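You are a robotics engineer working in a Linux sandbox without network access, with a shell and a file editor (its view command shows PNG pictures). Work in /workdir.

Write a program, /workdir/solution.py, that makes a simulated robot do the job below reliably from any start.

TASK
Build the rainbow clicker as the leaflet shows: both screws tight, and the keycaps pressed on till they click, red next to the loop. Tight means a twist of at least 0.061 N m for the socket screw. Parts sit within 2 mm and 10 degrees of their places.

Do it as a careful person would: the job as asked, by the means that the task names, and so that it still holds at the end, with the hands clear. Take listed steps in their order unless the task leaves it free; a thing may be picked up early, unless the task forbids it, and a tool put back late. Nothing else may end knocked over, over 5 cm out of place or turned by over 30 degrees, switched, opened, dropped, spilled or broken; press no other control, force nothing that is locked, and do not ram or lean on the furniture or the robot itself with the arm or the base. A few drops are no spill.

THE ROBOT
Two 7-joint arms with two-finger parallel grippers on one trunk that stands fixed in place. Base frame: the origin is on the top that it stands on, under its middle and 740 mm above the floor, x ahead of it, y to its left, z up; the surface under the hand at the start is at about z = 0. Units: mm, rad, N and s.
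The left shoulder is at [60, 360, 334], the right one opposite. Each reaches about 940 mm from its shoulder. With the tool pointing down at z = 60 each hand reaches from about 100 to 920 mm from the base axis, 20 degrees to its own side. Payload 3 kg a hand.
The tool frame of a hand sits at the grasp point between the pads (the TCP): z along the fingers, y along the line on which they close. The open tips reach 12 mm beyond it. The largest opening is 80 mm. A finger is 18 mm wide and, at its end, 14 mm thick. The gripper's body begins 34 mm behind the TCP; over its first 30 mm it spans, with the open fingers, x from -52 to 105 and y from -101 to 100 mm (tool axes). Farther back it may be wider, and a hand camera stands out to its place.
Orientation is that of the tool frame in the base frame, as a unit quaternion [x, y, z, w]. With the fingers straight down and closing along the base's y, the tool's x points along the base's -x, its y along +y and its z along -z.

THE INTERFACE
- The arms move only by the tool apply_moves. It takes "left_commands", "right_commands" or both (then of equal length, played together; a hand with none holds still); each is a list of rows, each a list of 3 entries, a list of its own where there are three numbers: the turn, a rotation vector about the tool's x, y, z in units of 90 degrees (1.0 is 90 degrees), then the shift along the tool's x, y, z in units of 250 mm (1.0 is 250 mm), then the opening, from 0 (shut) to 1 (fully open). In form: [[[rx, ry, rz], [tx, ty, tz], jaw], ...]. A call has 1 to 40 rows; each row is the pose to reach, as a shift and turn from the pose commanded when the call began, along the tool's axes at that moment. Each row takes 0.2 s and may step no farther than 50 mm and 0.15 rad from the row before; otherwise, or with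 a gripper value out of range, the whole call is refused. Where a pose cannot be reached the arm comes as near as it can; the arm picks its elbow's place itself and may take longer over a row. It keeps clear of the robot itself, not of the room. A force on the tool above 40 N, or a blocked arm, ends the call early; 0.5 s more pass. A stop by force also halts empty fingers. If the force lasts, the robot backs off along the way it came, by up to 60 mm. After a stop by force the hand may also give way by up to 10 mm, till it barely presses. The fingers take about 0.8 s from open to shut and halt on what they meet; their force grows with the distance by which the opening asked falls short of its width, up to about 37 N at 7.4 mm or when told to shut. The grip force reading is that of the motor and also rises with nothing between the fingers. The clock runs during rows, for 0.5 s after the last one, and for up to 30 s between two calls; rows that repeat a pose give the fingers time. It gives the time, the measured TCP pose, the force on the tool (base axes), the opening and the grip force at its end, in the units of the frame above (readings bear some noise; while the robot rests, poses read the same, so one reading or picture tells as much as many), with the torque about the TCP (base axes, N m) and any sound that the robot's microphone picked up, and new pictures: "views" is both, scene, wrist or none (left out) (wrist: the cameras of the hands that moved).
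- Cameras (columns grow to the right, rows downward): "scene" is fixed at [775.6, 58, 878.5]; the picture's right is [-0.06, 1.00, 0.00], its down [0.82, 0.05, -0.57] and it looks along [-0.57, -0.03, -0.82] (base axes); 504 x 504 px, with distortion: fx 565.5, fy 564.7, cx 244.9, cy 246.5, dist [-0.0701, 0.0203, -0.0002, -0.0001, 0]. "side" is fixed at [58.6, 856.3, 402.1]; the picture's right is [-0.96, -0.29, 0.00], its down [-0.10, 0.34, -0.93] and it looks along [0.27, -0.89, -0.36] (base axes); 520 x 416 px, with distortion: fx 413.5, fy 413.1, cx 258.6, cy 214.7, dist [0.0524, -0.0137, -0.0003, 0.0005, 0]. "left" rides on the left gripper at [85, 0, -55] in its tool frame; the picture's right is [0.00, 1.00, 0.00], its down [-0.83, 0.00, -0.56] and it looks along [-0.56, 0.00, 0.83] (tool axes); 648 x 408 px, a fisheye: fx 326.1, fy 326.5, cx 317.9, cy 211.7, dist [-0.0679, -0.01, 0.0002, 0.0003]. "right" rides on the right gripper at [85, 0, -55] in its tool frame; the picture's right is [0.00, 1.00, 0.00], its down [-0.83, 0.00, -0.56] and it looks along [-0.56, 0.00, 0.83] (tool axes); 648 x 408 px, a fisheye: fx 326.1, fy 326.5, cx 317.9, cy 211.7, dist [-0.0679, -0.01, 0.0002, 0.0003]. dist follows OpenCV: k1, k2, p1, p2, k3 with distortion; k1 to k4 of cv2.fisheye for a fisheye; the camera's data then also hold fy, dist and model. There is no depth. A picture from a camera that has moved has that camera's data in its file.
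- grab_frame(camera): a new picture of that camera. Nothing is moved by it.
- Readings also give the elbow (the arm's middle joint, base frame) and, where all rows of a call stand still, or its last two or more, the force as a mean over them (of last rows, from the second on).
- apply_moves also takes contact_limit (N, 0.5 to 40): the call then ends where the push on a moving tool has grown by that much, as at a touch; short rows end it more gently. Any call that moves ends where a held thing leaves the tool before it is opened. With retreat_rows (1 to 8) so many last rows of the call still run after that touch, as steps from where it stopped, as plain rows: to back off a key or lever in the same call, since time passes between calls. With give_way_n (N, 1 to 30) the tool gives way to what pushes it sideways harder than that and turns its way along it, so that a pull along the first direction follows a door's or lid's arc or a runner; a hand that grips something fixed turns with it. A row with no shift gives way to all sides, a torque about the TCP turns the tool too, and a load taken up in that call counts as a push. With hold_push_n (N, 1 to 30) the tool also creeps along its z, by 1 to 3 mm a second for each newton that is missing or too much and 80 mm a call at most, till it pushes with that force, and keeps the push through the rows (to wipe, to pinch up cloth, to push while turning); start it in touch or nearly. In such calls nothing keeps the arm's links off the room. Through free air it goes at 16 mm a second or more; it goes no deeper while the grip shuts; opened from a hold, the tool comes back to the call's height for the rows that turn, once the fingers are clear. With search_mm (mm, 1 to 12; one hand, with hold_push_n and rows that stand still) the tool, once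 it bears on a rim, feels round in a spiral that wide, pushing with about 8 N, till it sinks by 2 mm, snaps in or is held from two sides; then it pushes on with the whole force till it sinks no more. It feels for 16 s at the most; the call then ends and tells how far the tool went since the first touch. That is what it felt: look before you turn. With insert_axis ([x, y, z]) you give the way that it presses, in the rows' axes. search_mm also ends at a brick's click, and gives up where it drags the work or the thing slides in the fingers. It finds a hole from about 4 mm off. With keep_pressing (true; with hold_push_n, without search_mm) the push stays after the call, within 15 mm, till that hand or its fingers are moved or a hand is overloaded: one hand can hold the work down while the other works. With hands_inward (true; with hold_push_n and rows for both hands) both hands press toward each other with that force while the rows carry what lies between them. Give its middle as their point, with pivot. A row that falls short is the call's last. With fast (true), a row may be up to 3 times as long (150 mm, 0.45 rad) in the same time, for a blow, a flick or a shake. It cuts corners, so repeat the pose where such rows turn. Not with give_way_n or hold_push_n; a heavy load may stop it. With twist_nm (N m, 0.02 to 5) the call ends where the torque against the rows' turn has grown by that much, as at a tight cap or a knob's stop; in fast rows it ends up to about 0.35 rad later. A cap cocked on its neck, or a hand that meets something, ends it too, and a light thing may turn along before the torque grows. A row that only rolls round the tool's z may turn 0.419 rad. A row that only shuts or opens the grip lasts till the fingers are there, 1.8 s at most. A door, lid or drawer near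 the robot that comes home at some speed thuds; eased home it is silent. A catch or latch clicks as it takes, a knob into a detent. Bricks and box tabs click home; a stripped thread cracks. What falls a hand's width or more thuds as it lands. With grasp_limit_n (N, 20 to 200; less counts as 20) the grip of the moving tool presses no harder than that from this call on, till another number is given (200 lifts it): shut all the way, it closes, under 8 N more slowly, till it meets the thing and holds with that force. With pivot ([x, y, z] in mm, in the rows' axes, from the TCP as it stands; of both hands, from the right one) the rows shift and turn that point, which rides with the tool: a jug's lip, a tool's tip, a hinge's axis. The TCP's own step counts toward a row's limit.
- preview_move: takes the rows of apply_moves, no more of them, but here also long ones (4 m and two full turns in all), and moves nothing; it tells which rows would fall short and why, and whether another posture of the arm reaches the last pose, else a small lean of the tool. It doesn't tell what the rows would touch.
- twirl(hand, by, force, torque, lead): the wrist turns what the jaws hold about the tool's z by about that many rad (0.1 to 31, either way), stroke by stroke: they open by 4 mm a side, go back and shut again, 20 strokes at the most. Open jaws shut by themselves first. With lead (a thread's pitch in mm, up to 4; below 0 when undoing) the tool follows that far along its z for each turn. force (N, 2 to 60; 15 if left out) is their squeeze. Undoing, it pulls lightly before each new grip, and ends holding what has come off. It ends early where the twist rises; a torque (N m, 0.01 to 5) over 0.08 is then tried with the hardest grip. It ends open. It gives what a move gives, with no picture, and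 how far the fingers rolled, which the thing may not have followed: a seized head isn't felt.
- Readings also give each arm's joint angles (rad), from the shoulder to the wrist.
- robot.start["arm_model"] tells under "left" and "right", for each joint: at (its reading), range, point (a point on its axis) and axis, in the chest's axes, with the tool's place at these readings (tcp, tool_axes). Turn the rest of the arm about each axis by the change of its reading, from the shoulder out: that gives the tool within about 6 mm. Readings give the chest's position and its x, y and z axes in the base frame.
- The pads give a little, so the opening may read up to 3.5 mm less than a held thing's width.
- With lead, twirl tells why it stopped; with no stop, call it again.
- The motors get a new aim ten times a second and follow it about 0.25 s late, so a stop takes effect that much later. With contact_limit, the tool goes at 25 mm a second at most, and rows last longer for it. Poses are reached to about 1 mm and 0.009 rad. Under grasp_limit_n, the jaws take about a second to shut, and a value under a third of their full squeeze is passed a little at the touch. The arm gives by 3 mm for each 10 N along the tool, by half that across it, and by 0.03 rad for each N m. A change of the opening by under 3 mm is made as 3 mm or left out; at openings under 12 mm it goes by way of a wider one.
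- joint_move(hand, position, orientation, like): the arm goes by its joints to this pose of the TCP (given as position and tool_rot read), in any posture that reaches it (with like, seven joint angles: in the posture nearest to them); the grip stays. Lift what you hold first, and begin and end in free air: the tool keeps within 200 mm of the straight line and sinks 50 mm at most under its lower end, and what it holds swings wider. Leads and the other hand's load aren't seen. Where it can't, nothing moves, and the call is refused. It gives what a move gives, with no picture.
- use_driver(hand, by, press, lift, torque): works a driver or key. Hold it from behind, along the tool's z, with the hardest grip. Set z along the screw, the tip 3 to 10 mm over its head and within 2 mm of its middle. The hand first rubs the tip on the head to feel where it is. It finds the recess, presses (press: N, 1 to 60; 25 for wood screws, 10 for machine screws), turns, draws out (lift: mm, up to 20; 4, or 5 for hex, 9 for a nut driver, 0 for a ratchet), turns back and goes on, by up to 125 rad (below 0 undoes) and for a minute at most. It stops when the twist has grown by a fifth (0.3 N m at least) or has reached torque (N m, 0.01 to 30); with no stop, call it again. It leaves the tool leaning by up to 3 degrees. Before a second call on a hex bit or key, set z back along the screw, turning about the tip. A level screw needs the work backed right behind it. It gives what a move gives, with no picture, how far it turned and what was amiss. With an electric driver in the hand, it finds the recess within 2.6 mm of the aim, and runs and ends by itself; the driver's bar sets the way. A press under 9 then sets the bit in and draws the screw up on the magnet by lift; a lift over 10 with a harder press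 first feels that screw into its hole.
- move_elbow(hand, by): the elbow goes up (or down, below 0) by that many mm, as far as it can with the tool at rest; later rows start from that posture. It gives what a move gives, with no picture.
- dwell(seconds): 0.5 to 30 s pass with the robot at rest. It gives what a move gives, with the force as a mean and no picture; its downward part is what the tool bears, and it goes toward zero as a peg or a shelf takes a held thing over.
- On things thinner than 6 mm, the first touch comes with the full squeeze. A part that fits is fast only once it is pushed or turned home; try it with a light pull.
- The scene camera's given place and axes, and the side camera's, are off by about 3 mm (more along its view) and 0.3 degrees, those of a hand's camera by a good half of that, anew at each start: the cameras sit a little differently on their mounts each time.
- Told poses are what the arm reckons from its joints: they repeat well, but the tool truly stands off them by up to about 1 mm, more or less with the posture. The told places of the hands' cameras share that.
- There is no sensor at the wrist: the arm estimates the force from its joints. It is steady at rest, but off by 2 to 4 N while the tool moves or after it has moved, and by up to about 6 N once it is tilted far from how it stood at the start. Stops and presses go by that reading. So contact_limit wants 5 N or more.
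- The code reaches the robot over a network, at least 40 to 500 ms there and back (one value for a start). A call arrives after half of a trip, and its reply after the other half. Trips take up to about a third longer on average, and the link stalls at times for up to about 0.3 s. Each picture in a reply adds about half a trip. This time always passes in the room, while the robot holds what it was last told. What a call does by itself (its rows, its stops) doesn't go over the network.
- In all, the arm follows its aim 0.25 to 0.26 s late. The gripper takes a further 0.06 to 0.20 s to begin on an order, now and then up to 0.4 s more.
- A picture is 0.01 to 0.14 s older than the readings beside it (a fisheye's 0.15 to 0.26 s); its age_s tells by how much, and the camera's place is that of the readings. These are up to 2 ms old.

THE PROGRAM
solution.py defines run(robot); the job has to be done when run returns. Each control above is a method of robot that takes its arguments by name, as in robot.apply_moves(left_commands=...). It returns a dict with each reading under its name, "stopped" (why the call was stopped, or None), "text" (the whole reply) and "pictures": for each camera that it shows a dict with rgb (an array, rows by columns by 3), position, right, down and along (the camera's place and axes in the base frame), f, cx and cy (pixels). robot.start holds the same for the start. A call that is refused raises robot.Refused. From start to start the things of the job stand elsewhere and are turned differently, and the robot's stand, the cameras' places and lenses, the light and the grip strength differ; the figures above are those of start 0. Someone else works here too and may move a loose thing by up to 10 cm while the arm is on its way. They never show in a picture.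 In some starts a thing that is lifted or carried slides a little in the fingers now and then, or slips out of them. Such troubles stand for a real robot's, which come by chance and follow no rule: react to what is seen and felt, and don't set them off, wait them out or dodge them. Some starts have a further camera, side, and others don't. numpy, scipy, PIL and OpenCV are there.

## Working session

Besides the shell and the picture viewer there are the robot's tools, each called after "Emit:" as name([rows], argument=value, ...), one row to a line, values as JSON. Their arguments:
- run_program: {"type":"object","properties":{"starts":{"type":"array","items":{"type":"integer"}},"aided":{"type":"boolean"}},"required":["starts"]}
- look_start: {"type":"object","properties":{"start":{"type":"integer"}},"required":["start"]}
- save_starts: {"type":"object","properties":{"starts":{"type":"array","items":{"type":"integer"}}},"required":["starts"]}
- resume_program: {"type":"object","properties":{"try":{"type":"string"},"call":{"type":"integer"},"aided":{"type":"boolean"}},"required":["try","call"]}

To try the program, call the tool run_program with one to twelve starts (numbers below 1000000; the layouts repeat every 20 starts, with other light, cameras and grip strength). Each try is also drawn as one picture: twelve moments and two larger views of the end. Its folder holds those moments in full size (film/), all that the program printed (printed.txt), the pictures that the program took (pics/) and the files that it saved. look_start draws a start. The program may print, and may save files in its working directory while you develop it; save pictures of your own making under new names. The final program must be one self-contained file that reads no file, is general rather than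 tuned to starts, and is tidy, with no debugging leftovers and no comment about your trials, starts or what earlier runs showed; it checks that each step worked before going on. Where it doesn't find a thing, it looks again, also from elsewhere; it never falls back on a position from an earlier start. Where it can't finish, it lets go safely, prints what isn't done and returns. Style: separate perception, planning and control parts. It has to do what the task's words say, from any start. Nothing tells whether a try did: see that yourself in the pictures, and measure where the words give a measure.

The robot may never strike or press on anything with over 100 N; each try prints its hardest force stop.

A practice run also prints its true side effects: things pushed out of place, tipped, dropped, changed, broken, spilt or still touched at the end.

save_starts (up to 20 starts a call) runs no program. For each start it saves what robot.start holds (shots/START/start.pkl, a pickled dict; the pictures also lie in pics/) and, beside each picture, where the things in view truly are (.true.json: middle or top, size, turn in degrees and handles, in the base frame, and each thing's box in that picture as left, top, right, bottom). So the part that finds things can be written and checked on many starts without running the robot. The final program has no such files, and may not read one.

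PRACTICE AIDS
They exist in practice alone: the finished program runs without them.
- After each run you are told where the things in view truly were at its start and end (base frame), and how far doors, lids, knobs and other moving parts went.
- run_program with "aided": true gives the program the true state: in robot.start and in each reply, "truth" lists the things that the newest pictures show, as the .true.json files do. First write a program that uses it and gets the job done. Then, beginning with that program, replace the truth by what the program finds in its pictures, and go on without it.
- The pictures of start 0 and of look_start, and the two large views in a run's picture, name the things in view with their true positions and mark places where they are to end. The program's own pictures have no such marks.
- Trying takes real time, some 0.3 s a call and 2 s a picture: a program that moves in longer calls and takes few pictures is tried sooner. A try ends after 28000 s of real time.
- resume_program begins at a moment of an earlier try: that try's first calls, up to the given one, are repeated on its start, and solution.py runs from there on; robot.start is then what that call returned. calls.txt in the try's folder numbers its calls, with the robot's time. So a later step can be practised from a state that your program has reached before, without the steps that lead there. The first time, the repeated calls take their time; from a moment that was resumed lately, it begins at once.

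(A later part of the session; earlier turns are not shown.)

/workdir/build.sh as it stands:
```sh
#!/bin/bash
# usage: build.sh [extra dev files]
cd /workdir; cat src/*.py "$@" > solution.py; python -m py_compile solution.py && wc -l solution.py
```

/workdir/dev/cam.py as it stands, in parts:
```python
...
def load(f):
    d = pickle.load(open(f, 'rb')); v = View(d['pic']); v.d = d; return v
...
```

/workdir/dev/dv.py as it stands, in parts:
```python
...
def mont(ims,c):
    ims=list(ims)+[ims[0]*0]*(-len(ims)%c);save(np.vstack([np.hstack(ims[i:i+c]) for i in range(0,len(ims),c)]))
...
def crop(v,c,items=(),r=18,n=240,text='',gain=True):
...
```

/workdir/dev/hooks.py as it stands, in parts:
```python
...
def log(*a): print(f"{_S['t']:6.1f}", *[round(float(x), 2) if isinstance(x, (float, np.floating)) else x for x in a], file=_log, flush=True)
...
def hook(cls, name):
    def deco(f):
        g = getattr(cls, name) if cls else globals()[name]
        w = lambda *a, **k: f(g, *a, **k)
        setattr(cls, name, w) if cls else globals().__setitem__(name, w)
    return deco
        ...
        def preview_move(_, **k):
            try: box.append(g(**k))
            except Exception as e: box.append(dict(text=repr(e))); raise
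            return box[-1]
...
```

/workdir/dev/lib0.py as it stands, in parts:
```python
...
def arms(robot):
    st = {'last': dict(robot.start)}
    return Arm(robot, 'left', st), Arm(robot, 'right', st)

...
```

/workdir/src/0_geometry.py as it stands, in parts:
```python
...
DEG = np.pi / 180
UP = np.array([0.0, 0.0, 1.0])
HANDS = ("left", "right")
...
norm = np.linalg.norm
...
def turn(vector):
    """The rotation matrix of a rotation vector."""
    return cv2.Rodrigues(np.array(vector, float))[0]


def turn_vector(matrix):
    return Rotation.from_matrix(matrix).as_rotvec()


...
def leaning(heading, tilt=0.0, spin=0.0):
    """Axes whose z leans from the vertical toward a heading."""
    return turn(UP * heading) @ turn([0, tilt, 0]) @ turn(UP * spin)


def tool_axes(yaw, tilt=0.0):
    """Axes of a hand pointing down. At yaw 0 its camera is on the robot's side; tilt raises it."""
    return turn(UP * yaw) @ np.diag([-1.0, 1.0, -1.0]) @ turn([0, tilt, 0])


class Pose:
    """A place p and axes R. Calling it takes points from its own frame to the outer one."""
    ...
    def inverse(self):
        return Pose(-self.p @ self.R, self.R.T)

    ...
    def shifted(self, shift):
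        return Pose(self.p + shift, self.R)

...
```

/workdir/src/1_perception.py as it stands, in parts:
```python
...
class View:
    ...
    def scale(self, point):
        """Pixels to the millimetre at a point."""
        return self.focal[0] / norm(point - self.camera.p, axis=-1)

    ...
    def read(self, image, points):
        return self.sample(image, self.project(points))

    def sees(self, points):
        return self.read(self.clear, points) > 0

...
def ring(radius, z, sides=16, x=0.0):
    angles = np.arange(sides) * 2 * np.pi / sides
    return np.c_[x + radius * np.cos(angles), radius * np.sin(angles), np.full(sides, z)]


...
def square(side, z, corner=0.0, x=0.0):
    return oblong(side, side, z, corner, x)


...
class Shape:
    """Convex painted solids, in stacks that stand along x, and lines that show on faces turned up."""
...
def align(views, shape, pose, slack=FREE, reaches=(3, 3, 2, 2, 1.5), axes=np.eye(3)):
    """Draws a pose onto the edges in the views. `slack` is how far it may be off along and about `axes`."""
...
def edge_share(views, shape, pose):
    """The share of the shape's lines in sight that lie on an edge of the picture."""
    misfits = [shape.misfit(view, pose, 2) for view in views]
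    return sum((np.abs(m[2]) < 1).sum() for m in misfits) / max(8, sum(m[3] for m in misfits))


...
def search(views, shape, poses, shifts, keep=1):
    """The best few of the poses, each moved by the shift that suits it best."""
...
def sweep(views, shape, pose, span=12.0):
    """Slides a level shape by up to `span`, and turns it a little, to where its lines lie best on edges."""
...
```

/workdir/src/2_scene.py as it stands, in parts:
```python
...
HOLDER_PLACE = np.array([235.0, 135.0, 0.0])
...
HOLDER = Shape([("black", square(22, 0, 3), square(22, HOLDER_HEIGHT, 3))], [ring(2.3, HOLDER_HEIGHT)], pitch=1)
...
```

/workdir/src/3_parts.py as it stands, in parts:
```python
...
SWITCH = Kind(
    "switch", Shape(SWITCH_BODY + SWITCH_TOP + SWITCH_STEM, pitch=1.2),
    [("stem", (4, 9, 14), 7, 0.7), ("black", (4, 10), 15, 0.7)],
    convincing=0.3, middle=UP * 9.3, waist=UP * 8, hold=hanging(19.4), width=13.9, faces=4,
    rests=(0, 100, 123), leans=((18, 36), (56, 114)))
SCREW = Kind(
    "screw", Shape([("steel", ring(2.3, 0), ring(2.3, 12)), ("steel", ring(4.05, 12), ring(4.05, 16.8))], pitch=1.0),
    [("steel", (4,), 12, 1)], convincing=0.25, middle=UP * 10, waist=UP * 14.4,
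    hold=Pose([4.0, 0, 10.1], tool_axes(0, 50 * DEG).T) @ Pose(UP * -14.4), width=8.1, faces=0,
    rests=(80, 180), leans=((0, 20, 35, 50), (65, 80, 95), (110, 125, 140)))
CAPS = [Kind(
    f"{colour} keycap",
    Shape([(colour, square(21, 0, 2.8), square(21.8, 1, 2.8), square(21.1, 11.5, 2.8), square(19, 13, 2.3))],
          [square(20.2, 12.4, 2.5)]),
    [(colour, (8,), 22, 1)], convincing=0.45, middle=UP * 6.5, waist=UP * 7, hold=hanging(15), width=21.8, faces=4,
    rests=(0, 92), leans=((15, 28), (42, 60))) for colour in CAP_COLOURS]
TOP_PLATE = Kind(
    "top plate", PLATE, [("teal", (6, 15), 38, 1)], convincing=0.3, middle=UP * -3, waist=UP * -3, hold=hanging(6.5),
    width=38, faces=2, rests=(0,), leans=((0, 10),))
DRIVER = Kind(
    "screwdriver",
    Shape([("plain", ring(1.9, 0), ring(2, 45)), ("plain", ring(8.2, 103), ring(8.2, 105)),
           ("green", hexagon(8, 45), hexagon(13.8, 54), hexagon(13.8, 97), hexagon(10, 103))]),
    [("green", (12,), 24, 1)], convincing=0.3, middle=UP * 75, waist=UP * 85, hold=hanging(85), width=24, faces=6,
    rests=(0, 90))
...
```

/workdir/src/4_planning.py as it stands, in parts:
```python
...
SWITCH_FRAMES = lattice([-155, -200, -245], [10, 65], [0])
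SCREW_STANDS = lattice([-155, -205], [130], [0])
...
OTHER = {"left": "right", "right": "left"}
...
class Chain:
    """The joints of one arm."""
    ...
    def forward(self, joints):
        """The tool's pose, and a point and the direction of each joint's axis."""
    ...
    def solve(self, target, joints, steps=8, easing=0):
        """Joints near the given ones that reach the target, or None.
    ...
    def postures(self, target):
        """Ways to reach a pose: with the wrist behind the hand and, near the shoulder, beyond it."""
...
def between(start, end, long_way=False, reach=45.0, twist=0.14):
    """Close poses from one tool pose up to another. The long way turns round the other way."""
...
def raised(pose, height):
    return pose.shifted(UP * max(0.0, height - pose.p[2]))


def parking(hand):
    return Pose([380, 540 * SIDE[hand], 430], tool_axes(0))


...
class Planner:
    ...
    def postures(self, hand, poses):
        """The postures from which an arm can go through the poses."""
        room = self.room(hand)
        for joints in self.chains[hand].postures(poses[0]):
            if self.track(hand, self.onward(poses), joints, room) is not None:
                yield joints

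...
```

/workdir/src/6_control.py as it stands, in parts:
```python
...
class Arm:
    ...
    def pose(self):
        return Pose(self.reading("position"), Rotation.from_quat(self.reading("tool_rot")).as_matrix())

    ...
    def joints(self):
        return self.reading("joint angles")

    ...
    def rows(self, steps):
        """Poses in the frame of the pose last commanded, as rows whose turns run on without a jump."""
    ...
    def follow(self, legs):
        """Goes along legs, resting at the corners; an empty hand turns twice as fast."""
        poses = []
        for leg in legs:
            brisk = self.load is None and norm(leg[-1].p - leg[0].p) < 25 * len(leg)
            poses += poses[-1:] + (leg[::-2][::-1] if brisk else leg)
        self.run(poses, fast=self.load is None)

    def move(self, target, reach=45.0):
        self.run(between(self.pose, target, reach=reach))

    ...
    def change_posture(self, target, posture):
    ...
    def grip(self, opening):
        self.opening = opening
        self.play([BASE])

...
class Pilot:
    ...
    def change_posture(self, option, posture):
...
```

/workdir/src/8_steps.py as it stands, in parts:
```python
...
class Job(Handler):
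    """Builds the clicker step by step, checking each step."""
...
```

View /workdir/pics/a.png

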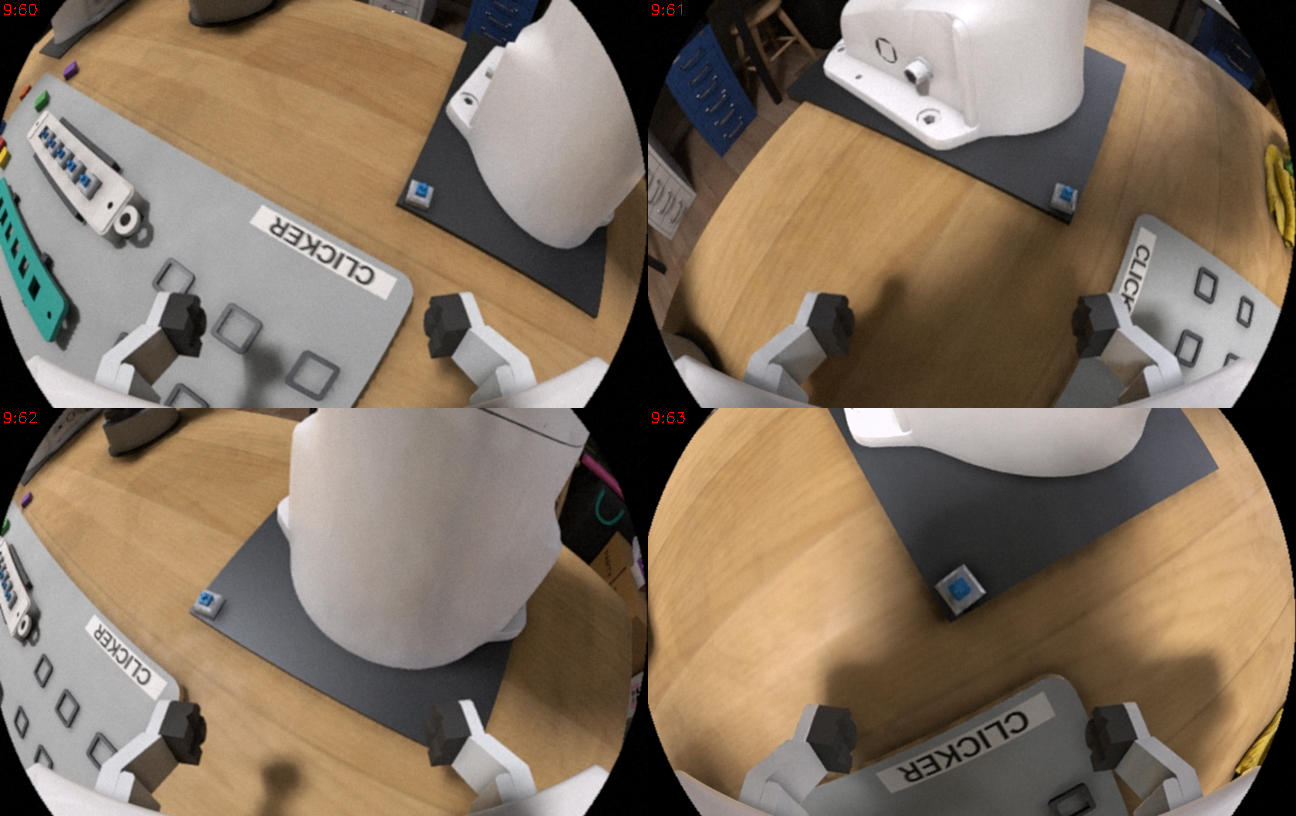

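```bash
cd /workdir; ls shots | tr '\n' ' '; ls shots/0 shots/0/pics; ls runs | cut -d_ -f1 | uniq -c | tr '\n' ' '; cat > dev/census.py <<'E'
import glob,json,pickle,numpy as np,os
def census():
    if os.path.exists('/workdir/dev/census.pkl'): return pickle.load(open('/workdir/dev/census.pkl','rb'))
    C={}
    for s in range(20):
        T=[]
        def add(ts):
            for t in ts or []:
                if 'centre' in t and not any(u['name']==t['name'] and np.linalg.norm(np.subtract(u['centre'],t['centre']))<12 for u in T): T.append(t)
        for f in glob.glob(f'/workdir/shots/{s}/pics/*.true.json'):
            x=json.load(open(f)); add(x if isinstance(x,list) else x.get('things'))
        for d in glob.glob(f'/workdir/runs/*_start{s}'):
            for f in sorted(glob.glob(d+'/v0*.pkl'))[:8]:
                try: add(pickle.load(open(f,'rb')).get('truth'))
                except Exception as e: pass
        C[s]=T
    pickle.dump(C,open('/workdir/dev/census.pkl','wb'));return C
if __name__=='__main__':
    for s,T in census().items():
        o=[]
        for t in T:
            x,y,z=t['centre'];r=np.hypot(x-60,abs(y)-360)
            if r<200 or x<130 or abs(y)>420 or x>500: o.append(f"{t['name'].split()[-1][:6]}({x:.0f},{y:.0f},{z:.0f})r{r:.0f}t{t.get('tilt')}")
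        c=[t for t in T if t['name']=='clicker case']
        print(s,len(T),c and c[0]['centre'],' '.join(o))
E
python dev/census.py
```

```text
0 1 10 11 12 13 14 15 16 17 18 19 2 3 4 5 6 7 8 9 shots/0:
pics
start.pkl

shots/0/pics:
000_left.json
000_left.png
000_left.true.json
000_right.json
000_right.png
000_right.true.json
000_scene.json
000_scene.png
000_scene.true.json
000_side.json
000_side.png
000_side.true.json
      1 002       1 003       1 004       1 005       1 006       1 007       1 008       1 009       1 010       1 011       1 012      12 013       1 014       8 015       1 016       1 017       1 018       3 019       2 020       1 021       1 022       6 023       1 024       1 025 0 20 [271.0, 36.0, 16.0] switch(200,234,17)r188t0 switch(205,395,9)r149t0 keycap(164,-239,6)r160t0 t-shir(422,480,33)r381tNone leafle(617,146,132)r597t0 t-shir(516,-394,39)r457t0
1 20 [248.0, -4.0, 11.0] switch(125,240,4)r136t0 keycap(155,-286,1)r120t0 keycap(76,-53,1)r307t0 leafle(581,72,127)r595t0 t-shir(431,-464,34)r385t0
2 16 [] switch(49,98,7)r262t0 keycap(196,-377,4)r137t0 keycap(214,-314,12)r161t0
3 30 [284.0, -90.0, 13.0] switch(166,235,5)r164t0 keycap(239,-326,8)r182t35 leafle(623,-152,129)r600t0
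4 19 [262.0, -45.0, 8.0] switch(240,312,1)r186t0 keycap(93,-168,-2)r195t0 keycap(211,-255,6)r184t0 leafle(596,-89,124)r601t0
5 20 [274.0, 59.0, 14.0] switch(101,191,7)r174t0 switch(175,202,7)r195t0 leafle(582,-71,130)r597t0 t-shir(511,464,31)r463tNone
6 20 [199.0, -7.0, 15.0] switch(73,182,8)r178t0 keycap(141,-257,13)r131t0 keycap(89,-155,5)r207t0 keycap(234,-266,13)r198t0 keycap(185,-215,13)r191t0 leafle(554,14,131)r603t0 t-shir(352,-477,38)r315t0
7 16 [] switch(179,222,6)r182t123 switch(248,374,9)r189t0
8 16 [] switch(234,373,7)r174t0 keycap(189,-209,9)r199t33 screw(530,253,1)r482t80
9 20 [253.0, 30.0, 13.0] switch(148,272,5)r124t0 t-shir(448,457,29)r400tNone leafle(597,7,129)r643t0 t-shir(454,-422,35)r399t0
10 20 [245.0, 39.0, 8.0] switch(169,309,1)r120t0 switch(196,362,1)r136t0 switch(149,259,-3)r135t123 t-shir(405,480,24)r365tNone leafle(563,112,124)r561t0
11 16 [] switch(210,253,10)r184t0 keycap(233,-293,3)r186t23 t-shir(514,-421,32)r458t0
12 20 [210.0, 156.0, 15.0] switch(240,358,16)r180t0 switch(182,366,16)r122t0 switch(150,413,16)r104t0 switch(254,458,8)r217t0 leafle(545,227,131)r503t0
13 19 [244.0, -180.0, 12.0] switch(68,-97,4)r263t0 switch(104,112,4)r252t0 keycap(177,-413,6)r128t24 keycap(221,-332,9)r163t0 keycap(311,-432,9)r261t0 leafle(583,-150,128)r564t0 screwd(381,-421,55)r327t0
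14 16 [] switch(123,144,1)r225t0 switch(181,210,9)r193t0 switch(173,260,9)r151t0 leafle(576,-25,124)r615t0
15 16 [] switch(129,213,8)r162t0
16 20 [256.0, 54.0, 12.0] switch(224,315,13)r170t0 switch(169,320,2)r116t123 t-shir(440,486,29)r400tNone leafle(615,38,128)r642t0
17 16 [] switch(170,222,7)r176t0 switch(184,317,7)r131t0
18 19 [] switch(-5,74,2)r293t0 switch(124,54,10)r313t0 switch(91,219,2)r144t0 keycap(180,-358,7)r120t0 keycap(153,-288,5)r118t34 keycap(234,-317,7)r179t0 leafle(522,-121,126)r520t0
19 20 [237.0, 27.0, 10.0] switch(232,304,2)r181t0 switch(173,203,2)r193t0 keycap(214,-269,-1)r179t0 t-shir(460,439,26)r408tNone leafle(587,22,125)r626t0 t-shir(406,-438,32)r355t0
```

```bash
cd /workdir; cat > /tmp/x.py <<'E'
import re
@hook(Job, 'steps')
def _(f, s):
    def ex():
        for arm in s.arms.values():
            above = raised(arm.pose, 345)
            arm.follow([between(arm.pose, above), between(above, parking(arm.hand))])
        D = []; S = np.array([60., -360, 0])
        def pv(a, poses):
            try: t = a.robot.preview_move(**a.rows([a.pose.inverse @ p for p in poses]))['text']
            except Exception as e: return None, repr(e)
            m = re.search(r'\(row (\d+): (.*?);', t)
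            return (int(m.group(1)) - 1, m.group(2)) if m else (len(poses), 'ok')
        for hand, azs in (('right', (0, 50)), ('left', (0, 50))):
            a = s.arms[hand]; ch = s.chains[hand]; a.grip(34.)
            usual = next(ch.postures(parking(hand)))
            for az in azs:
                d = leaning(az * DEG)[:, 0]
                for yaw, tilt in ((0, 44), (0, 30), (180, -29), (180, -15), (180, 0)) + (((0, 60),) if hand == 'right' else ()):
                    R = tool_axes((az + yaw) * DEG, tilt * DEG)
                    seen = []
                    for r0, z0 in ((200, 90), (250, 90)):
                      for q in ch.postures(Pose(S + d * r0 + UP * z0, R)):
                        fam = round(q[4] / 1.3)
                        if fam in seen or abs(fam) == 1: continue
                        seen.append(fam)
                        top = Pose(S + d * r0 + UP * 200, R); low = Pose(S + d * r0 + UP * z0, R)
                        tr = ch.follow(between(low, top), q)
                        if tr is None:
                            top = top.shifted(d * 80); tr = ch.follow(between(low, top), q)
                        if tr is None: log('no rise', hand, az, yaw, tilt, q); continue
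                        if not a.change_posture(top, tr[-1]): continue
                        if pv(a, [low])[1] == 'ok': a.move(low)
                        out = []
                        for skew in (0, -20, 20):
                            Rk = turn(UP * skew * DEG) @ R
                            rs = np.r_[r0, np.arange(196, 60, -4)]; poses = [Pose(S + d * r + UP * 12, Rk) for r in rs]
                            k, why = pv(a, poses); out.append((skew, k and int(rs[k - 1]), why[-16:])); D.append((hand, a.joints, [(p.p, p.R) for p in poses], k, why, s.arms[OTHER[hand]].joints))
                        log('RES', hand, 'az', az, 'yaw', yaw, 'tilt', tilt, a.joints.round(1), out)
                        a.move(top)
            a.change_posture(parking(hand), usual)
        pickle.dump(D, open('D.pkl','wb'))
    return [('x', ex)]
Job.attempt = lambda s, step, **k: step()
E
./build.sh dev/hooks.py /tmp/x.py
```

```text
2327 solution.py
```

Emit:
run_program(starts=[12], aided=true)

```text
start 12: the program ran to its end; ended at 95 s after 105 calls; force stops 0; side effects: none; picture: runs/026_start12/film.png
truly, at the start (base frame, mm): key switch middle [240.0, 358.0, 16.0], turned -2.0 degrees; key switch middle [182.0, 366.0, 16.0], turned -105.0 degrees; key switch middle [150.0, 413.0, 16.0], turned 152.0 degrees; key switch middle [405.0, 286.0, 8.0], turned 9.0 degrees; key switch middle [318.0, 16.0, 16.0], turned 34.0 degrees; key switch middle [254.0, 458.0, 8.0], turned -143.0 degrees; top plate middle [300.0, 151.0, 18.0], turned -88.0 degrees; keycap middle [282.0, -50.0, 13.0], turned -78.0 degrees; keycap middle [212.0, -110.0, 13.0], turned 163.0 degrees; keycap middle [280.0, -5.0, 13.0], turned -85.0 degrees; keycap middle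 [157.0, -30.0, 13.0], turned -6.0 degrees; keycap middle [292.0, -104.0, 13.0], turned -22.0 degrees; keycap middle [141.0, -113.0, 5.0], turned 33.0 degrees; socket screw middle [405.0, 337.0, 2.0], turned 148.0 degrees; socket screw middle [353.0, 243.0, 10.0], turned -41.0 degrees; hex screwdriver middle [353.0, -83.0, 59.0], turned -88.0 degrees
truly, at the end (base frame, mm): key switch middle [240.0, 358.0, 16.0], turned -2.0 degrees; key switch middle [182.0, 366.0, 16.0], turned -105.0 degrees; key switch middle [150.0, 413.0, 16.0], turned 152.0 degrees; key switch middle [405.0, 286.0, 8.0], turned 9.0 degrees; key switch middle [318.0, 16.0, 16.0], turned 34.0 degrees; key switch middle [254.0, 458.0, 8.0], turned -143.0 degrees; top plate middle [300.0, 151.0, 18.0], turned -88.0 degrees; keycap middle [282.0, -50.0, 13.0], turned -78.0 degrees; keycap middle [212.0, -110.0, 13.0], turned 163.0 degrees; keycap middle [280.0, -5.0, 13.0], turned -85.0 degrees; keycap middle [157.0, -30.0, 13.0], turned -6.0 degrees; keycap middle [292.0, -104.0, 13.0], turned -22.0 degrees; keycap middle [141.0, -113.0, 5.0], turned 33.0 degrees; socket screw middle [405.0, 337.0, 2.0], turned 148.0 degrees; socket screw middle [353.0, 243.0, 10.0], turned -41.0 degrees; yellow t-shirt middle [386.0, 591.0, 32.0], its own corners (two of the hem, then the upper outer ends) [[394.0, 526.0, 0.0], [388.0, 574.0, 0.0], [484.0, 628.0, -1.0], [314.0, 534.0, 0.0]], the middle of its top edge [396.0, 670.0, 0.0], 19% lying open
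The clicker is built.
```

```bash
cd /workdir; grep -v "posture .* True" runs/026_start12/log.txt | cut -c8-230
```

```text
RES right az 0 yaw 0 tilt 44 [-0.   0.   0.   2.8  0.   1.1  0. ] [(0, 136, "the robot's body"), (-20, 136, "the robot's body"), (20, 136, "the robot's body")]
RES right az 0 yaw 0 tilt 30 [-0.  -0.   0.   2.8  0.   0.8  0. ] [(0, 160, "the robot's body"), (-20, 160, "the robot's body"), (20, 160, "the robot's body")]
RES right az 0 yaw 180 tilt -29 [ 0.  -0.  -0.   2.8  0.   0.8 -3.1] [(0, 148, 'at the shoulder)'), (-20, 136, 'at the shoulder)'), (20, 152, "the robot's body")]
no rise right 0 180 0 [-0.74  0.23  0.89  2.68  2.63 -0.36  0.62]
no rise right 0 180 0 [ 0.74  0.23 -0.89  2.68 -2.63 -0.36 -0.62]
RES right az 0 yaw 0 tilt 60 [-0.   0.2  0.   2.6 -0.   1.3 -0. ] [(0, 108, "the robot's body"), (-20, 108, "the robot's body"), (20, 108, "the robot's body")]
RES right az 50 yaw 0 tilt 44 [ 0.9  0.   0.   2.8  0.   1.  -0. ] [(0, 136, "the robot's body"), (-20, 140, "the robot's body"), (20, 140, "the robot's body")]
RES right az 50 yaw 0 tilt 30 [ 0.8 -0.   0.1  2.8  0.   0.9  0. ] [(0, 164, "the robot's body"), (-20, 164, "the robot's body"), (20, 164, "the robot's body")]
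RES right az 50 yaw 180 tilt -29 [ 0.9 -0.  -0.   2.8  0.   0.8 -3.1] [(0, 148, 'at the shoulder)'), (-20, 136, 'at the shoulder)'), (20, 152, "the robot's body")]
no rise right 50 180 0 [ 0.14  0.22  0.89  2.68  2.63 -0.36  0.62]
no rise right 50 180 0 [ 1.61  0.23 -0.89  2.68 -2.63 -0.36 -0.62]
RES right az 50 yaw 0 tilt 60 [ 0.9  0.3 -0.   2.6  0.   1.3 -0. ] [(0, 108, "the robot's body"), (-20, 112, "the robot's body"), (20, 112, "the robot's body")]
RES left az 0 yaw 0 tilt 44 [1.1 1.3 0.2 0.6 0.5 1.6 1. ] [(0, 0, 'arm is stretched'), (-20, 0, 'arm is stretched'), (20, 136, "the robot's body")]
RES left az 0 yaw 0 tilt 30 [1.1 1.1 0.1 1.  0.4 1.3 1. ] [(0, 160, "the robot's body"), (-20, 0, 'arm is stretched'), (20, 160, "the robot's body")]
RES left az 0 yaw 180 tilt -29 [ 1.1  1.1  0.1  1.   0.4  1.3 -2.1] [(0, 128, 'et the other arm'), (-20, 0, 'arm is stretched'), (20, 128, 'et the other arm')]
RES left az 0 yaw 180 tilt -15 [ 1.   1.   0.4  1.2 -0.1  1.1 -1.9] [(0, 140, 'et the other arm'), (-20, 144, "the robot's body"), (20, 144, "the robot's body")]
   posture left False [ 0.98  0.88  0.43  1.15 -0.08  1.24 -1.84] [ 1.3   0.77 -0.    1.27 -0.    1.11 -1.84] [ 0.98  0.88  0.43  1.15 -0.08  1.24 -1.84]
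RES left az 50 yaw 180 tilt -15 [ 1.2  0.5  0.1  2.2  0.4  0.4 -1.3] [(0, 140, "the robot's body"), (-20, 144, "the robot's body"), (20, 144, "the robot's body")]
RES left az 50 yaw 180 tilt 0 [ 1.3  0.5  0.   2.1 -0.   0.6 -0.9] [(0, 156, "the robot's body"), (-20, 160, "the robot's body"), (20, 160, "the robot's body")]
```

```bash
cd /workdir; awk '/STEP 10/{f=1} f' runs/023_start6/log.txt | head -44 | cut -c1-200; python - <<'E'
import sys;sys.path.insert(0,'/workdir/dev')
from census import *
for s,T in census().items():
    d=[t for t in T if 'screwdriver' in t['name']][0];p=[t for t in T if t['name']=='top plate'][0];x,y,_=d['centre']
    a=np.radians(p['yaw']);u=np.array([np.cos(a),np.sin(a)]);v=np.array([-u[1],u[0]]);c=np.array(p['centre'][:2])-90*v
    R=lambda q:(int(np.hypot(q[0]-60,q[1]-360)),int(np.hypot(q[0]-60,q[1]+360)))
    print(s,'drv',R((x,y)),'holes',R(c-94*u),R(c+94*u),end=' | ' if s%2==0 else '\n')
E
```

```text
 742.8 STEP 10 tighten -94.0 real 931
 746.0   take see the screwdriver right c3 [ 333.56 -214.1    92.14] y-120.0 t120.0 [ 1.4  0.5 -0.7  2.3 -0.   1.4 -0.4] cpu0.1
 749.3   take see the screwdriver right c5 [ 236.96 -236.6    92.14] y-60.0 t120.0 [ 1.9  0.1 -0.7  2.9 -0.8  1.1 -0.2] cpu0.2
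 750.0 SETBACK found no way to take the screwdriver v84
 753.9   take get at the screwdriver right c106 [ 305.06 -262.16   96.59] y-97.3 t136.0 [ 1.6 -0.2 -1.   2.8 -0.7  1.2 -0.2] cpu1.2
 754.7     pick v85 d [-0.53  0.13  0.  ] [-0.  -0.  -1.1] ag0.73 es0.51 TRUE [-0.  -0.5 -0.5] y-97.0 t0
 762.1     grip 23.4 [ 0.6 -4.2  0. ] 38.3
 764.5   take the holder right c-9 [ 305.01 -261.73   96.4 ] y-96.6 t135.8 [ 1.7 -0.2 -1.   2.8 -0.7  1.3 -0.2] cpu0.0
 765.3     fit_hold v86 d [-3.81 -0.75  1.69] [-0.5  2.2 -0.1] ag0.35 es0.45 TRUE [ 0.9 -2.3 -2. ] y-96.0 t0
 765.3     stow v86 d [-0.31 -0.19 -0.  ] [0. 0. 2.] ag0.40 es1.00 
 768.8    STOP right stopped in row 4 (right hand): the force on the tool changed by as much as was asked; the commanded pose now lies on the row's line, as far along as the tool got None [ 0.9 -2.8  
 768.8     press 5.6 went 0.1 to 123.23 [ 0.9 -2.8  1.7] 23.4
 775.0    STOP right stopped in row 4 (right hand): the force on the tool changed by as much as was asked; the commanded pose now lies on the row's line, as far along as the tool got None [ 0.5 -3.1  
 775.0     press 5.3 went -0.3 to 123.33 [ 0.5 -3.1  0.4] 23.4
 779.4    STOP right stopped in row 4 (right hand): the force on the tool changed by as much as was asked; the commanded pose now lies on the row's line, as far along as the tool got None [ 1.  -4.9 -
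 779.4     press 5.7 went 0.3 to 123.13 [ 1.  -4.9 -0.2] 23.4
 784.5    STOP right stopped in row 4 (right hand): the force on the tool changed by as much as was asked; the commanded pose now lies on the row's line, as far along as the tool got None [ 0.9 -3.5 -
 784.5     press 5.4 went 0.1 to 123.03 [ 0.9 -3.5 -0.6] 23.4
 791.2    STOP right stopped in row 4 (right hand): the force on the tool changed by as much as was asked; the commanded pose now lies on the row's line, as far along as the tool got None [ 1.5 -3.3  
 791.2     press 5.3 went 0.1 to 122.93 [ 1.5 -3.3  1.1] 23.4
 797.9    STOP right stopped in row 4 (right hand): the force on the tool changed by as much as was asked; the commanded pose now lies on the row's line, as far along as the tool got None [ 0.4 -1.7  
 797.9     press 5.3 went 0.0 to 123.03 [ 0.4 -1.7  0.5] 23.4
 803.2    STOP right stopped in row 4 (right hand): the force on the tool changed by as much as was asked; the commanded pose now lies on the row's line, as far along as the tool got None [ 1.5 -3.3  
 803.2     press 5.3 went 0.4 to 122.63 [ 1.5 -3.3  0.4] 23.4
 809.9    STOP right stopped in row 4 (right hand): the force on the tool changed by as much as was asked; the commanded pose now lies on the row's line, as far along as the tool got None [ 0.7 -3.9  
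 809.9     press 5.4 went 0.1 to 123.03 [ 0.7 -3.9  1.7] 23.4
 816.4    STOP right stopped in row 4 (right hand): the force on the tool changed by as much as was asked; the commanded pose now lies on the row's line, as far along as the tool got None [ 1.1 -4.5 -
 816.4     press 5.5 went 0.2 to 123.03 [ 1.1 -4.5 -0.2] 23.4
 820.0    STOP right stopped in row 4 (right hand): the force on the tool changed by as much as was asked; the commanded pose now lies on the row's line, as far along as the tool got None [ 0.6 -4.1  
 820.0     press 5.8 went 0.5 to 123.03 [ 0.6 -4.1  0.4] 23.4
 826.5    STOP right stopped in row 4 (right hand): the force on the tool changed by as much as was asked; the commanded pose now lies on the row's line, as far along as the tool got None [-0.2 -4.1 -
 826.5     press 5.5 went 0.5 to 122.73 [-0.2 -4.1 -0.5] 23.4
 827.3 SETBACK the screwdriver does not go in v86
 828.3    preview no right [210.63  77.35 119.5 ] y89.5 t133.5 : row 6, 7, 8, 9, 10, 11, 12, 13 (row 6: the arm would meet the other arm; short by 5.0 mm and 0.035 ra
 828.3    preview no right [210.63  77.35 119.5 ] y89.5 t133.5 : row 7, 8, 9, 10, 11, 12, 13, 14 (row 7: the arm would meet the other arm; short by 5.0 mm and 0.035 r
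 828.3    preview no right [210.63  77.35 119.5 ] y89.5 t133.5 : row 8, 9, 10, 11, 12, 13, 14, 15 (row 8: the arm would meet the other arm; short by 5.0 mm and 0.035 
 828.3    preview no right [211.6   77.63 119.5 ] y119.5 t133.5 : row 10, 11, 12, 13, 14, 15, 16, 17 (row 10: the arm would meet the other arm; short by 1.0 mm and 0.4
 828.3    preview no right [211.6   77.63 119.5 ] y119.5 t133.5 : row 11, 12, 13, 14, 15, 16, 17, 18 (row 11: the arm would meet the other arm; short by 1.0 mm and 0.4
 828.3    preview no right [211.6   77.63 119.5 ] y119.5 t133.5 : row 12, 13, 14, 15, 16, 17, 18, 19 (row 12: the arm would meet the other arm; short by 1.0 mm and 0.4
 834.7    posture right True [ 1.49 -0.64 -0.68  2.64 -0.67  1.82 -0.29] [ 1.59 -0.   -0.07  2.22 -0.72  1.42 -0.8 ] [ 1.61 -0.   -0.09  2.21 -0.72  1.42 -0.8 ]
 834.7    preview no right [210.63  77.35 119.5 ] y89.5 t133.5 : row 4, 5, 6, 7, 8, 9, 10, 11, 12, 13, 14 (row 4: the arm would meet the other arm; short by 0.0 mm an
 834.7    preview no right [210.63  77.35 119.5 ] y89.5 t133.5 : row 5, 6, 7, 8, 9, 10, 11, 12, 13, 14, 15 (row 5: the arm would meet the other arm; short by 0.0 mm a
 834.7    preview no right [210.63  77.35 119.5 ] y89.5 t133.5 : row 6, 7, 8, 9, 10, 11, 12, 13, 14, 15, 16 (row 6: the arm would meet the other arm; short by 0.0 mm 
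 834.7    preview no right [212.29  78.34 119.5 ] y149.5 t133.5 : row 9, 10, 11, 12, 13, 14, 15 (row 9: the arm would meet the other arm; short by 1.0 mm and 0.332 rad
0 drv (664, 402) holes (313, 523) (479, 367) | 1 drv (687, 327) holes (338, 481) (500, 313)
2 drv (797, 346) holes (442, 367) (622, 239) | 3 drv (778, 384) holes (423, 414) (599, 288)
4 drv (729, 316) holes (382, 452) (540, 286) | 5 drv (643, 358) holes (310, 552) (448, 376)
6 drv (670, 263) holes (317, 463) (484, 282) | 7 drv (646, 340) holes (303, 525) (457, 351)
8 drv (641, 373) holes (302, 551) (449, 380) | 9 drv (659, 356) holes (311, 514) (471, 346)
10 drv (648, 375) holes (295, 517) (463, 354) | Traceback (most recent call last):
  File "<stdin>", line 4, in <module>
IndexError: list index out of range
```

```bash
cd /workdir; cat > dev/off.py <<'E'
exec(open('/workdir/dev/dv.py').read())
sys.path.insert(0,'/workdir/dev')
from census import census
def chains(s=0):
    st=pickle.load(open(f'/workdir/shots/{s}/start.pkl','rb'))
    chest=Pose(st["chest position"],turn(turn_vector(np.transpose(st["chest axes"]))))
    return {h:Chain(st["arm_model"][h],chest) for h in HANDS}
KINDS={k.name:k for k in [SWITCH,SCREW,TOP_PLATE,DRIVER]+CAPS}
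def dec(x):
    if isinstance(x,tuple) and x[0]=='K': return KINDS[x[1]]
    if isinstance(x,tuple) and x[0]=='O': o=object.__new__(globals()[x[1]]); vars(o).update({k:dec(v) for k,v in x[2].items()}); return o
    return [dec(v) for v in x] if isinstance(x,list) else x
def P(p): return f"{p.p.round()} y{p.yaw/DEG:.0f} t{p.tilt/DEG:.0f}" if p else None
E
cat > /tmp/a.py <<'E'
exec(open('/workdir/dev/off.py').read())
ch=chains(3)['right']
q=np.array([-0.88,0.59,1.31,2.83,-1.35,0.58,-3.12]);t,pts,ax=ch.forward(q);print(P(t));print(pts.round())
for z in (30,60,100,150,230):
    q=ch.solve(t.shifted(UP*z),q);print(z,q,norm(ch.forward(q)[1][4]-[60,-360,334]))
D,_=pickle.load(open('runs/025_start3/D.pkl','rb'))
err=[]
for a,b in zip(D,D[1:]):
    if b[0]=='row': err.append(np.abs(ch.solve(Pose(b[1],b[2]),a[3])-b[3]).max())
print(np.round(err,3))
for tag,p,R,q in D:
    if tag.startswith('at'):
        tr=q
        for k in range(1,18): 
            r=ch.solve(Pose(p+[0,-8*k,0],R),tr,steps=30)
            if r is None: break
            tr=r
        print(tag,k,tr,norm(ch.forward(tr)[1][4]-[60,-360,334]))
E
python /tmp/a.py; grep -h "preview no" runs/02[03]*/log.txt | grep "body" | grep -v "\[1[0-9][0-9]\.[0-9 ]* \+-\?[23]" | sed -E 's/row [0-9, ]+\(//; s/the arm would meet//' | awk '{k=$4 int(substr($5,2)/5) $7 $8; if(!(k in s)){s[k]=1; print}}' | cut -c8-150 | head -20
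```

```text
[ 286. -136.   67.] y96 t180
[[  60. -360.  334.]
 [  60. -360.  334.]
 [ 172. -496.  596.]
 [ 245. -458.  585.]
 [ 297. -224.  274.]
 [ 297. -224.  274.]
 [ 286. -137.  167.]]
30 [-1.08  0.57  1.55  2.87 -1.19  0.61 -3.23] 266.0878972077232
60 [-1.26  0.63  1.76  2.89 -1.08  0.72 -3.3 ] 259.07937224626494
100 [-1.39  0.76  1.96  2.9  -0.98  0.88 -3.36] 258.34941749931164
150 [-1.46  0.9   2.12  2.87 -0.86  1.06 -3.4 ] 268.05759792910413
230 [-1.47  1.02  2.32  2.76 -0.7   1.29 -3.43] 302.51831454253545
[0. 0. 0. 0. 0. 0. 0. 0. 0. 0. 0. 0. 0. 0. 0. 0. 0. 0. 0. 0. 0. 0. 0. 0. 0. 0. 0. 0. 0. 0. 0. 0. 0. 0. 0. 0. 0. 0. 0. 0. 0. 0. 0. 0.]
at0 8 [ 0.28 -0.69  0.48  3.03  0.42  0.79  0.36] 214.61437657193702
at-85 9 [ 0.12 -0.76  0.64  3.03  0.59  0.85  1.69] 214.23083109626535
at85 7 [ 0.64 -0.62  0.02  3.03  0.02  0.73 -0.84] 214.78967135099614
at170 8 [ 0.84 -0.65 -0.27  3.04 -0.24  0.76 -2.16] 212.42706162827827
   preview no right [239.93 311.28  10.8 ] y-95.4 t180.0 : row 11:  the robot's body; short by 43.0 mm and 0.07 rad; no clear post
   preview no right [205.34 395.38  14.96] y176.8 t150.0 : row 12:  the robot's body; short by 59.0 mm and 0.017 rad; no clear pos
   preview no right [205.76 393.94  14.98] y126.9 t136.0 : row 12:  the robot's body; short by 46.0 mm and 0.052 rad; no clear pos
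   preview no right [205.31 395.24  14.96] y165.3 t150.0 : row 12:  the robot's body; short by 59.0 mm and 0.017 rad; no clear pos
   preview no right [ 288.9 -135.7  300. ] y95.4 t179.7 : row 2:  the robot's body; short by 36.0 mm and 0.0 rad; anoth
   preview no right [ 288.92 -136.15  300.  ] y95.4 t179.7 : row 1:  the robot's body; short by 36.0 mm and 0.0 rad; anoth
   preview no right [ 288.94 -136.6   300.  ] y95.4 t179.7 : row 1:  the robot's body; short by 36.0 mm and 0.0 rad; anoth
   preview no right [ 291.71 -161.95   34.7 ] y95.3 t179.8 : row 14:  the robot's body; short by 19.0 mm and 0.087 rad; another 
   preview no right [ 291.71 -162.02   34.8 ] y95.3 t180.0 : row 5:  the robot's body; short by 21.0 mm and 0.07 rad; another posture of 
   preview no right [ 291.7  -161.93   34.4 ] y95.3 t179.9 : row 5:  the robot's body; short by 10.0 mm and 0.035 rad; another posture
   preview no right [ 291.66 -161.49   34.7 ] y95.3 t179.8 : row 5:  the robot's body; short by 10.0 mm and 0.035 rad; another posture of
   preview no right [240.02 311.79  10.82] y-97.2 t180.0 : row 11:  the robot's body; short by 40.0 mm and 0.07 rad; no clear post
   preview no right [240.02 311.79  10.82] y82.8 t180.0 : row 17:  the robot's body; short by 41.0 mm and 0.192 rad; no clear pos
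   preview no right [240.02 311.79  10.82] y172.8 t180.0 : row 11:  the robot's body; short by 49.0 mm and 0.0 rad; no clear postu
   preview no right [ 74.   162.    62.97] y90.0 t180.0 : row 18:  the robot's body; short by 2.0 mm and 0.244 rad; no clear post
   preview no right [ 64.   164.68  62.97] y60.0 t180.0 : row 13:  the robot's body; short by 3.0 mm and 0.279 rad; a
   preview no right [ 72.95 182.57  18.37] y55.9 t180.0 : row 4:  the robot's body; short by 25.0 mm and 0.0 rad; no clear posture rea
   preview no right [ 191.37 -334.35   63.7 ] y-120.0 t120.0 : row 4:  the robot's body; short by 23.0 mm and 0.0 rad; no clear po
```

```bash
cd /workdir; cat > /tmp/a.py <<'E'
exec(open('/workdir/dev/off.py').read())
STAND=Shape([("black",square(14,0,3),square(14,10,3))],[ring(2.3,10)],pitch=1)
FR=Shape(marks=[square(21.5,3,2),square(15.5,3)],pitch=1)
ims=[]
for s,ns in ((0,[70,71,72]),(4,[75,76,77]),(6,None),(1,None),(9,None),(3,None)):
    d=f'runs/023_start{s}';kit=dec(pickle.load(open(d+'/s1.pkl','rb'))['world']).kit
    V=[ld(d,n) for n in range(8,42)]+[ld(d,n) for n in ns or []]
    out=[]
    for sh,at in [(STAND,a) for a in SCREW_STANDS]+[(FR,a) for a in SWITCH_FRAMES[[0,5]]]+[(HOLDER,HOLDER_PLACE)]:
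        p=kit@Pose(at);vs=sorted([v for v in V if v.sees(p.p)],key=lambda v:-v.scale(p.p))[:4]
        if not vs: continue
        f=align(vs,sh,sweep(vs,sh,p,4),(3,3,3,1e-4,1e-4,1e-4));out.append(f'{p.inverse(f.p).round(1)}{edge_share(vs,sh,f):.1f}')
        if ns and sh is not HOLDER: ims.append(crop(vs[0],p.p,[(sh,f)],22,260))
    print(s,*out)
mont(ims,4)
E
python /tmp/a.py
```

```text
0 [ 0.9 -0.3 -1. ]0.3 [-0.1  0.4 -1.1]0.4 [ 0.2 -0.8 -0.9]0.6 [ 0.1 -0.3 -0.7]0.6 [-1.5  0.4  0.7]0.8
4 [0.2 0.2 0.7]0.3 [-0.4 -0.5  0.2]0.3 [ 0.   0.1 -1.1]0.5 [ 0.4 -0.4 -0.9]0.6 [ 7.1  0.6 -2.6]0.9
6 [-0.1 -0.2  0.7]0.5 [-1.3 -0.9 -0.7]0.4 [ 0.2 -0.2 -0.4]0.7 [-0.3 -0.2 -0.4]0.7 [ 1.1  0.4 -1.4]0.9
1 [-1.   0.3  1.1]0.4 [ 0.5  0.4 -1.2]0.4 [-0.4  0.1 -0.9]0.7 [-0.2 -0.5 -0.1]0.6 [-0.1 -0.2  0. ]0.6
9 [-0.7  0.5 -1.7]0.4 [-0.2 -0.1  1. ]0.4 [ 0.3 -0.4 -0.4]0.6 [ 0.  -0.2 -0.3]0.7 [-0.7  0.7  0.8]0.8
3 [-1.4  0.1 -0.6]0.4 [-0.6  0.5  0.3]0.3 [ 0.1 -0.3 -1. ]0.5 [-0.2  0.  -1.4]0.7 [ 0.2 -0.8 -2.3]0.3
```

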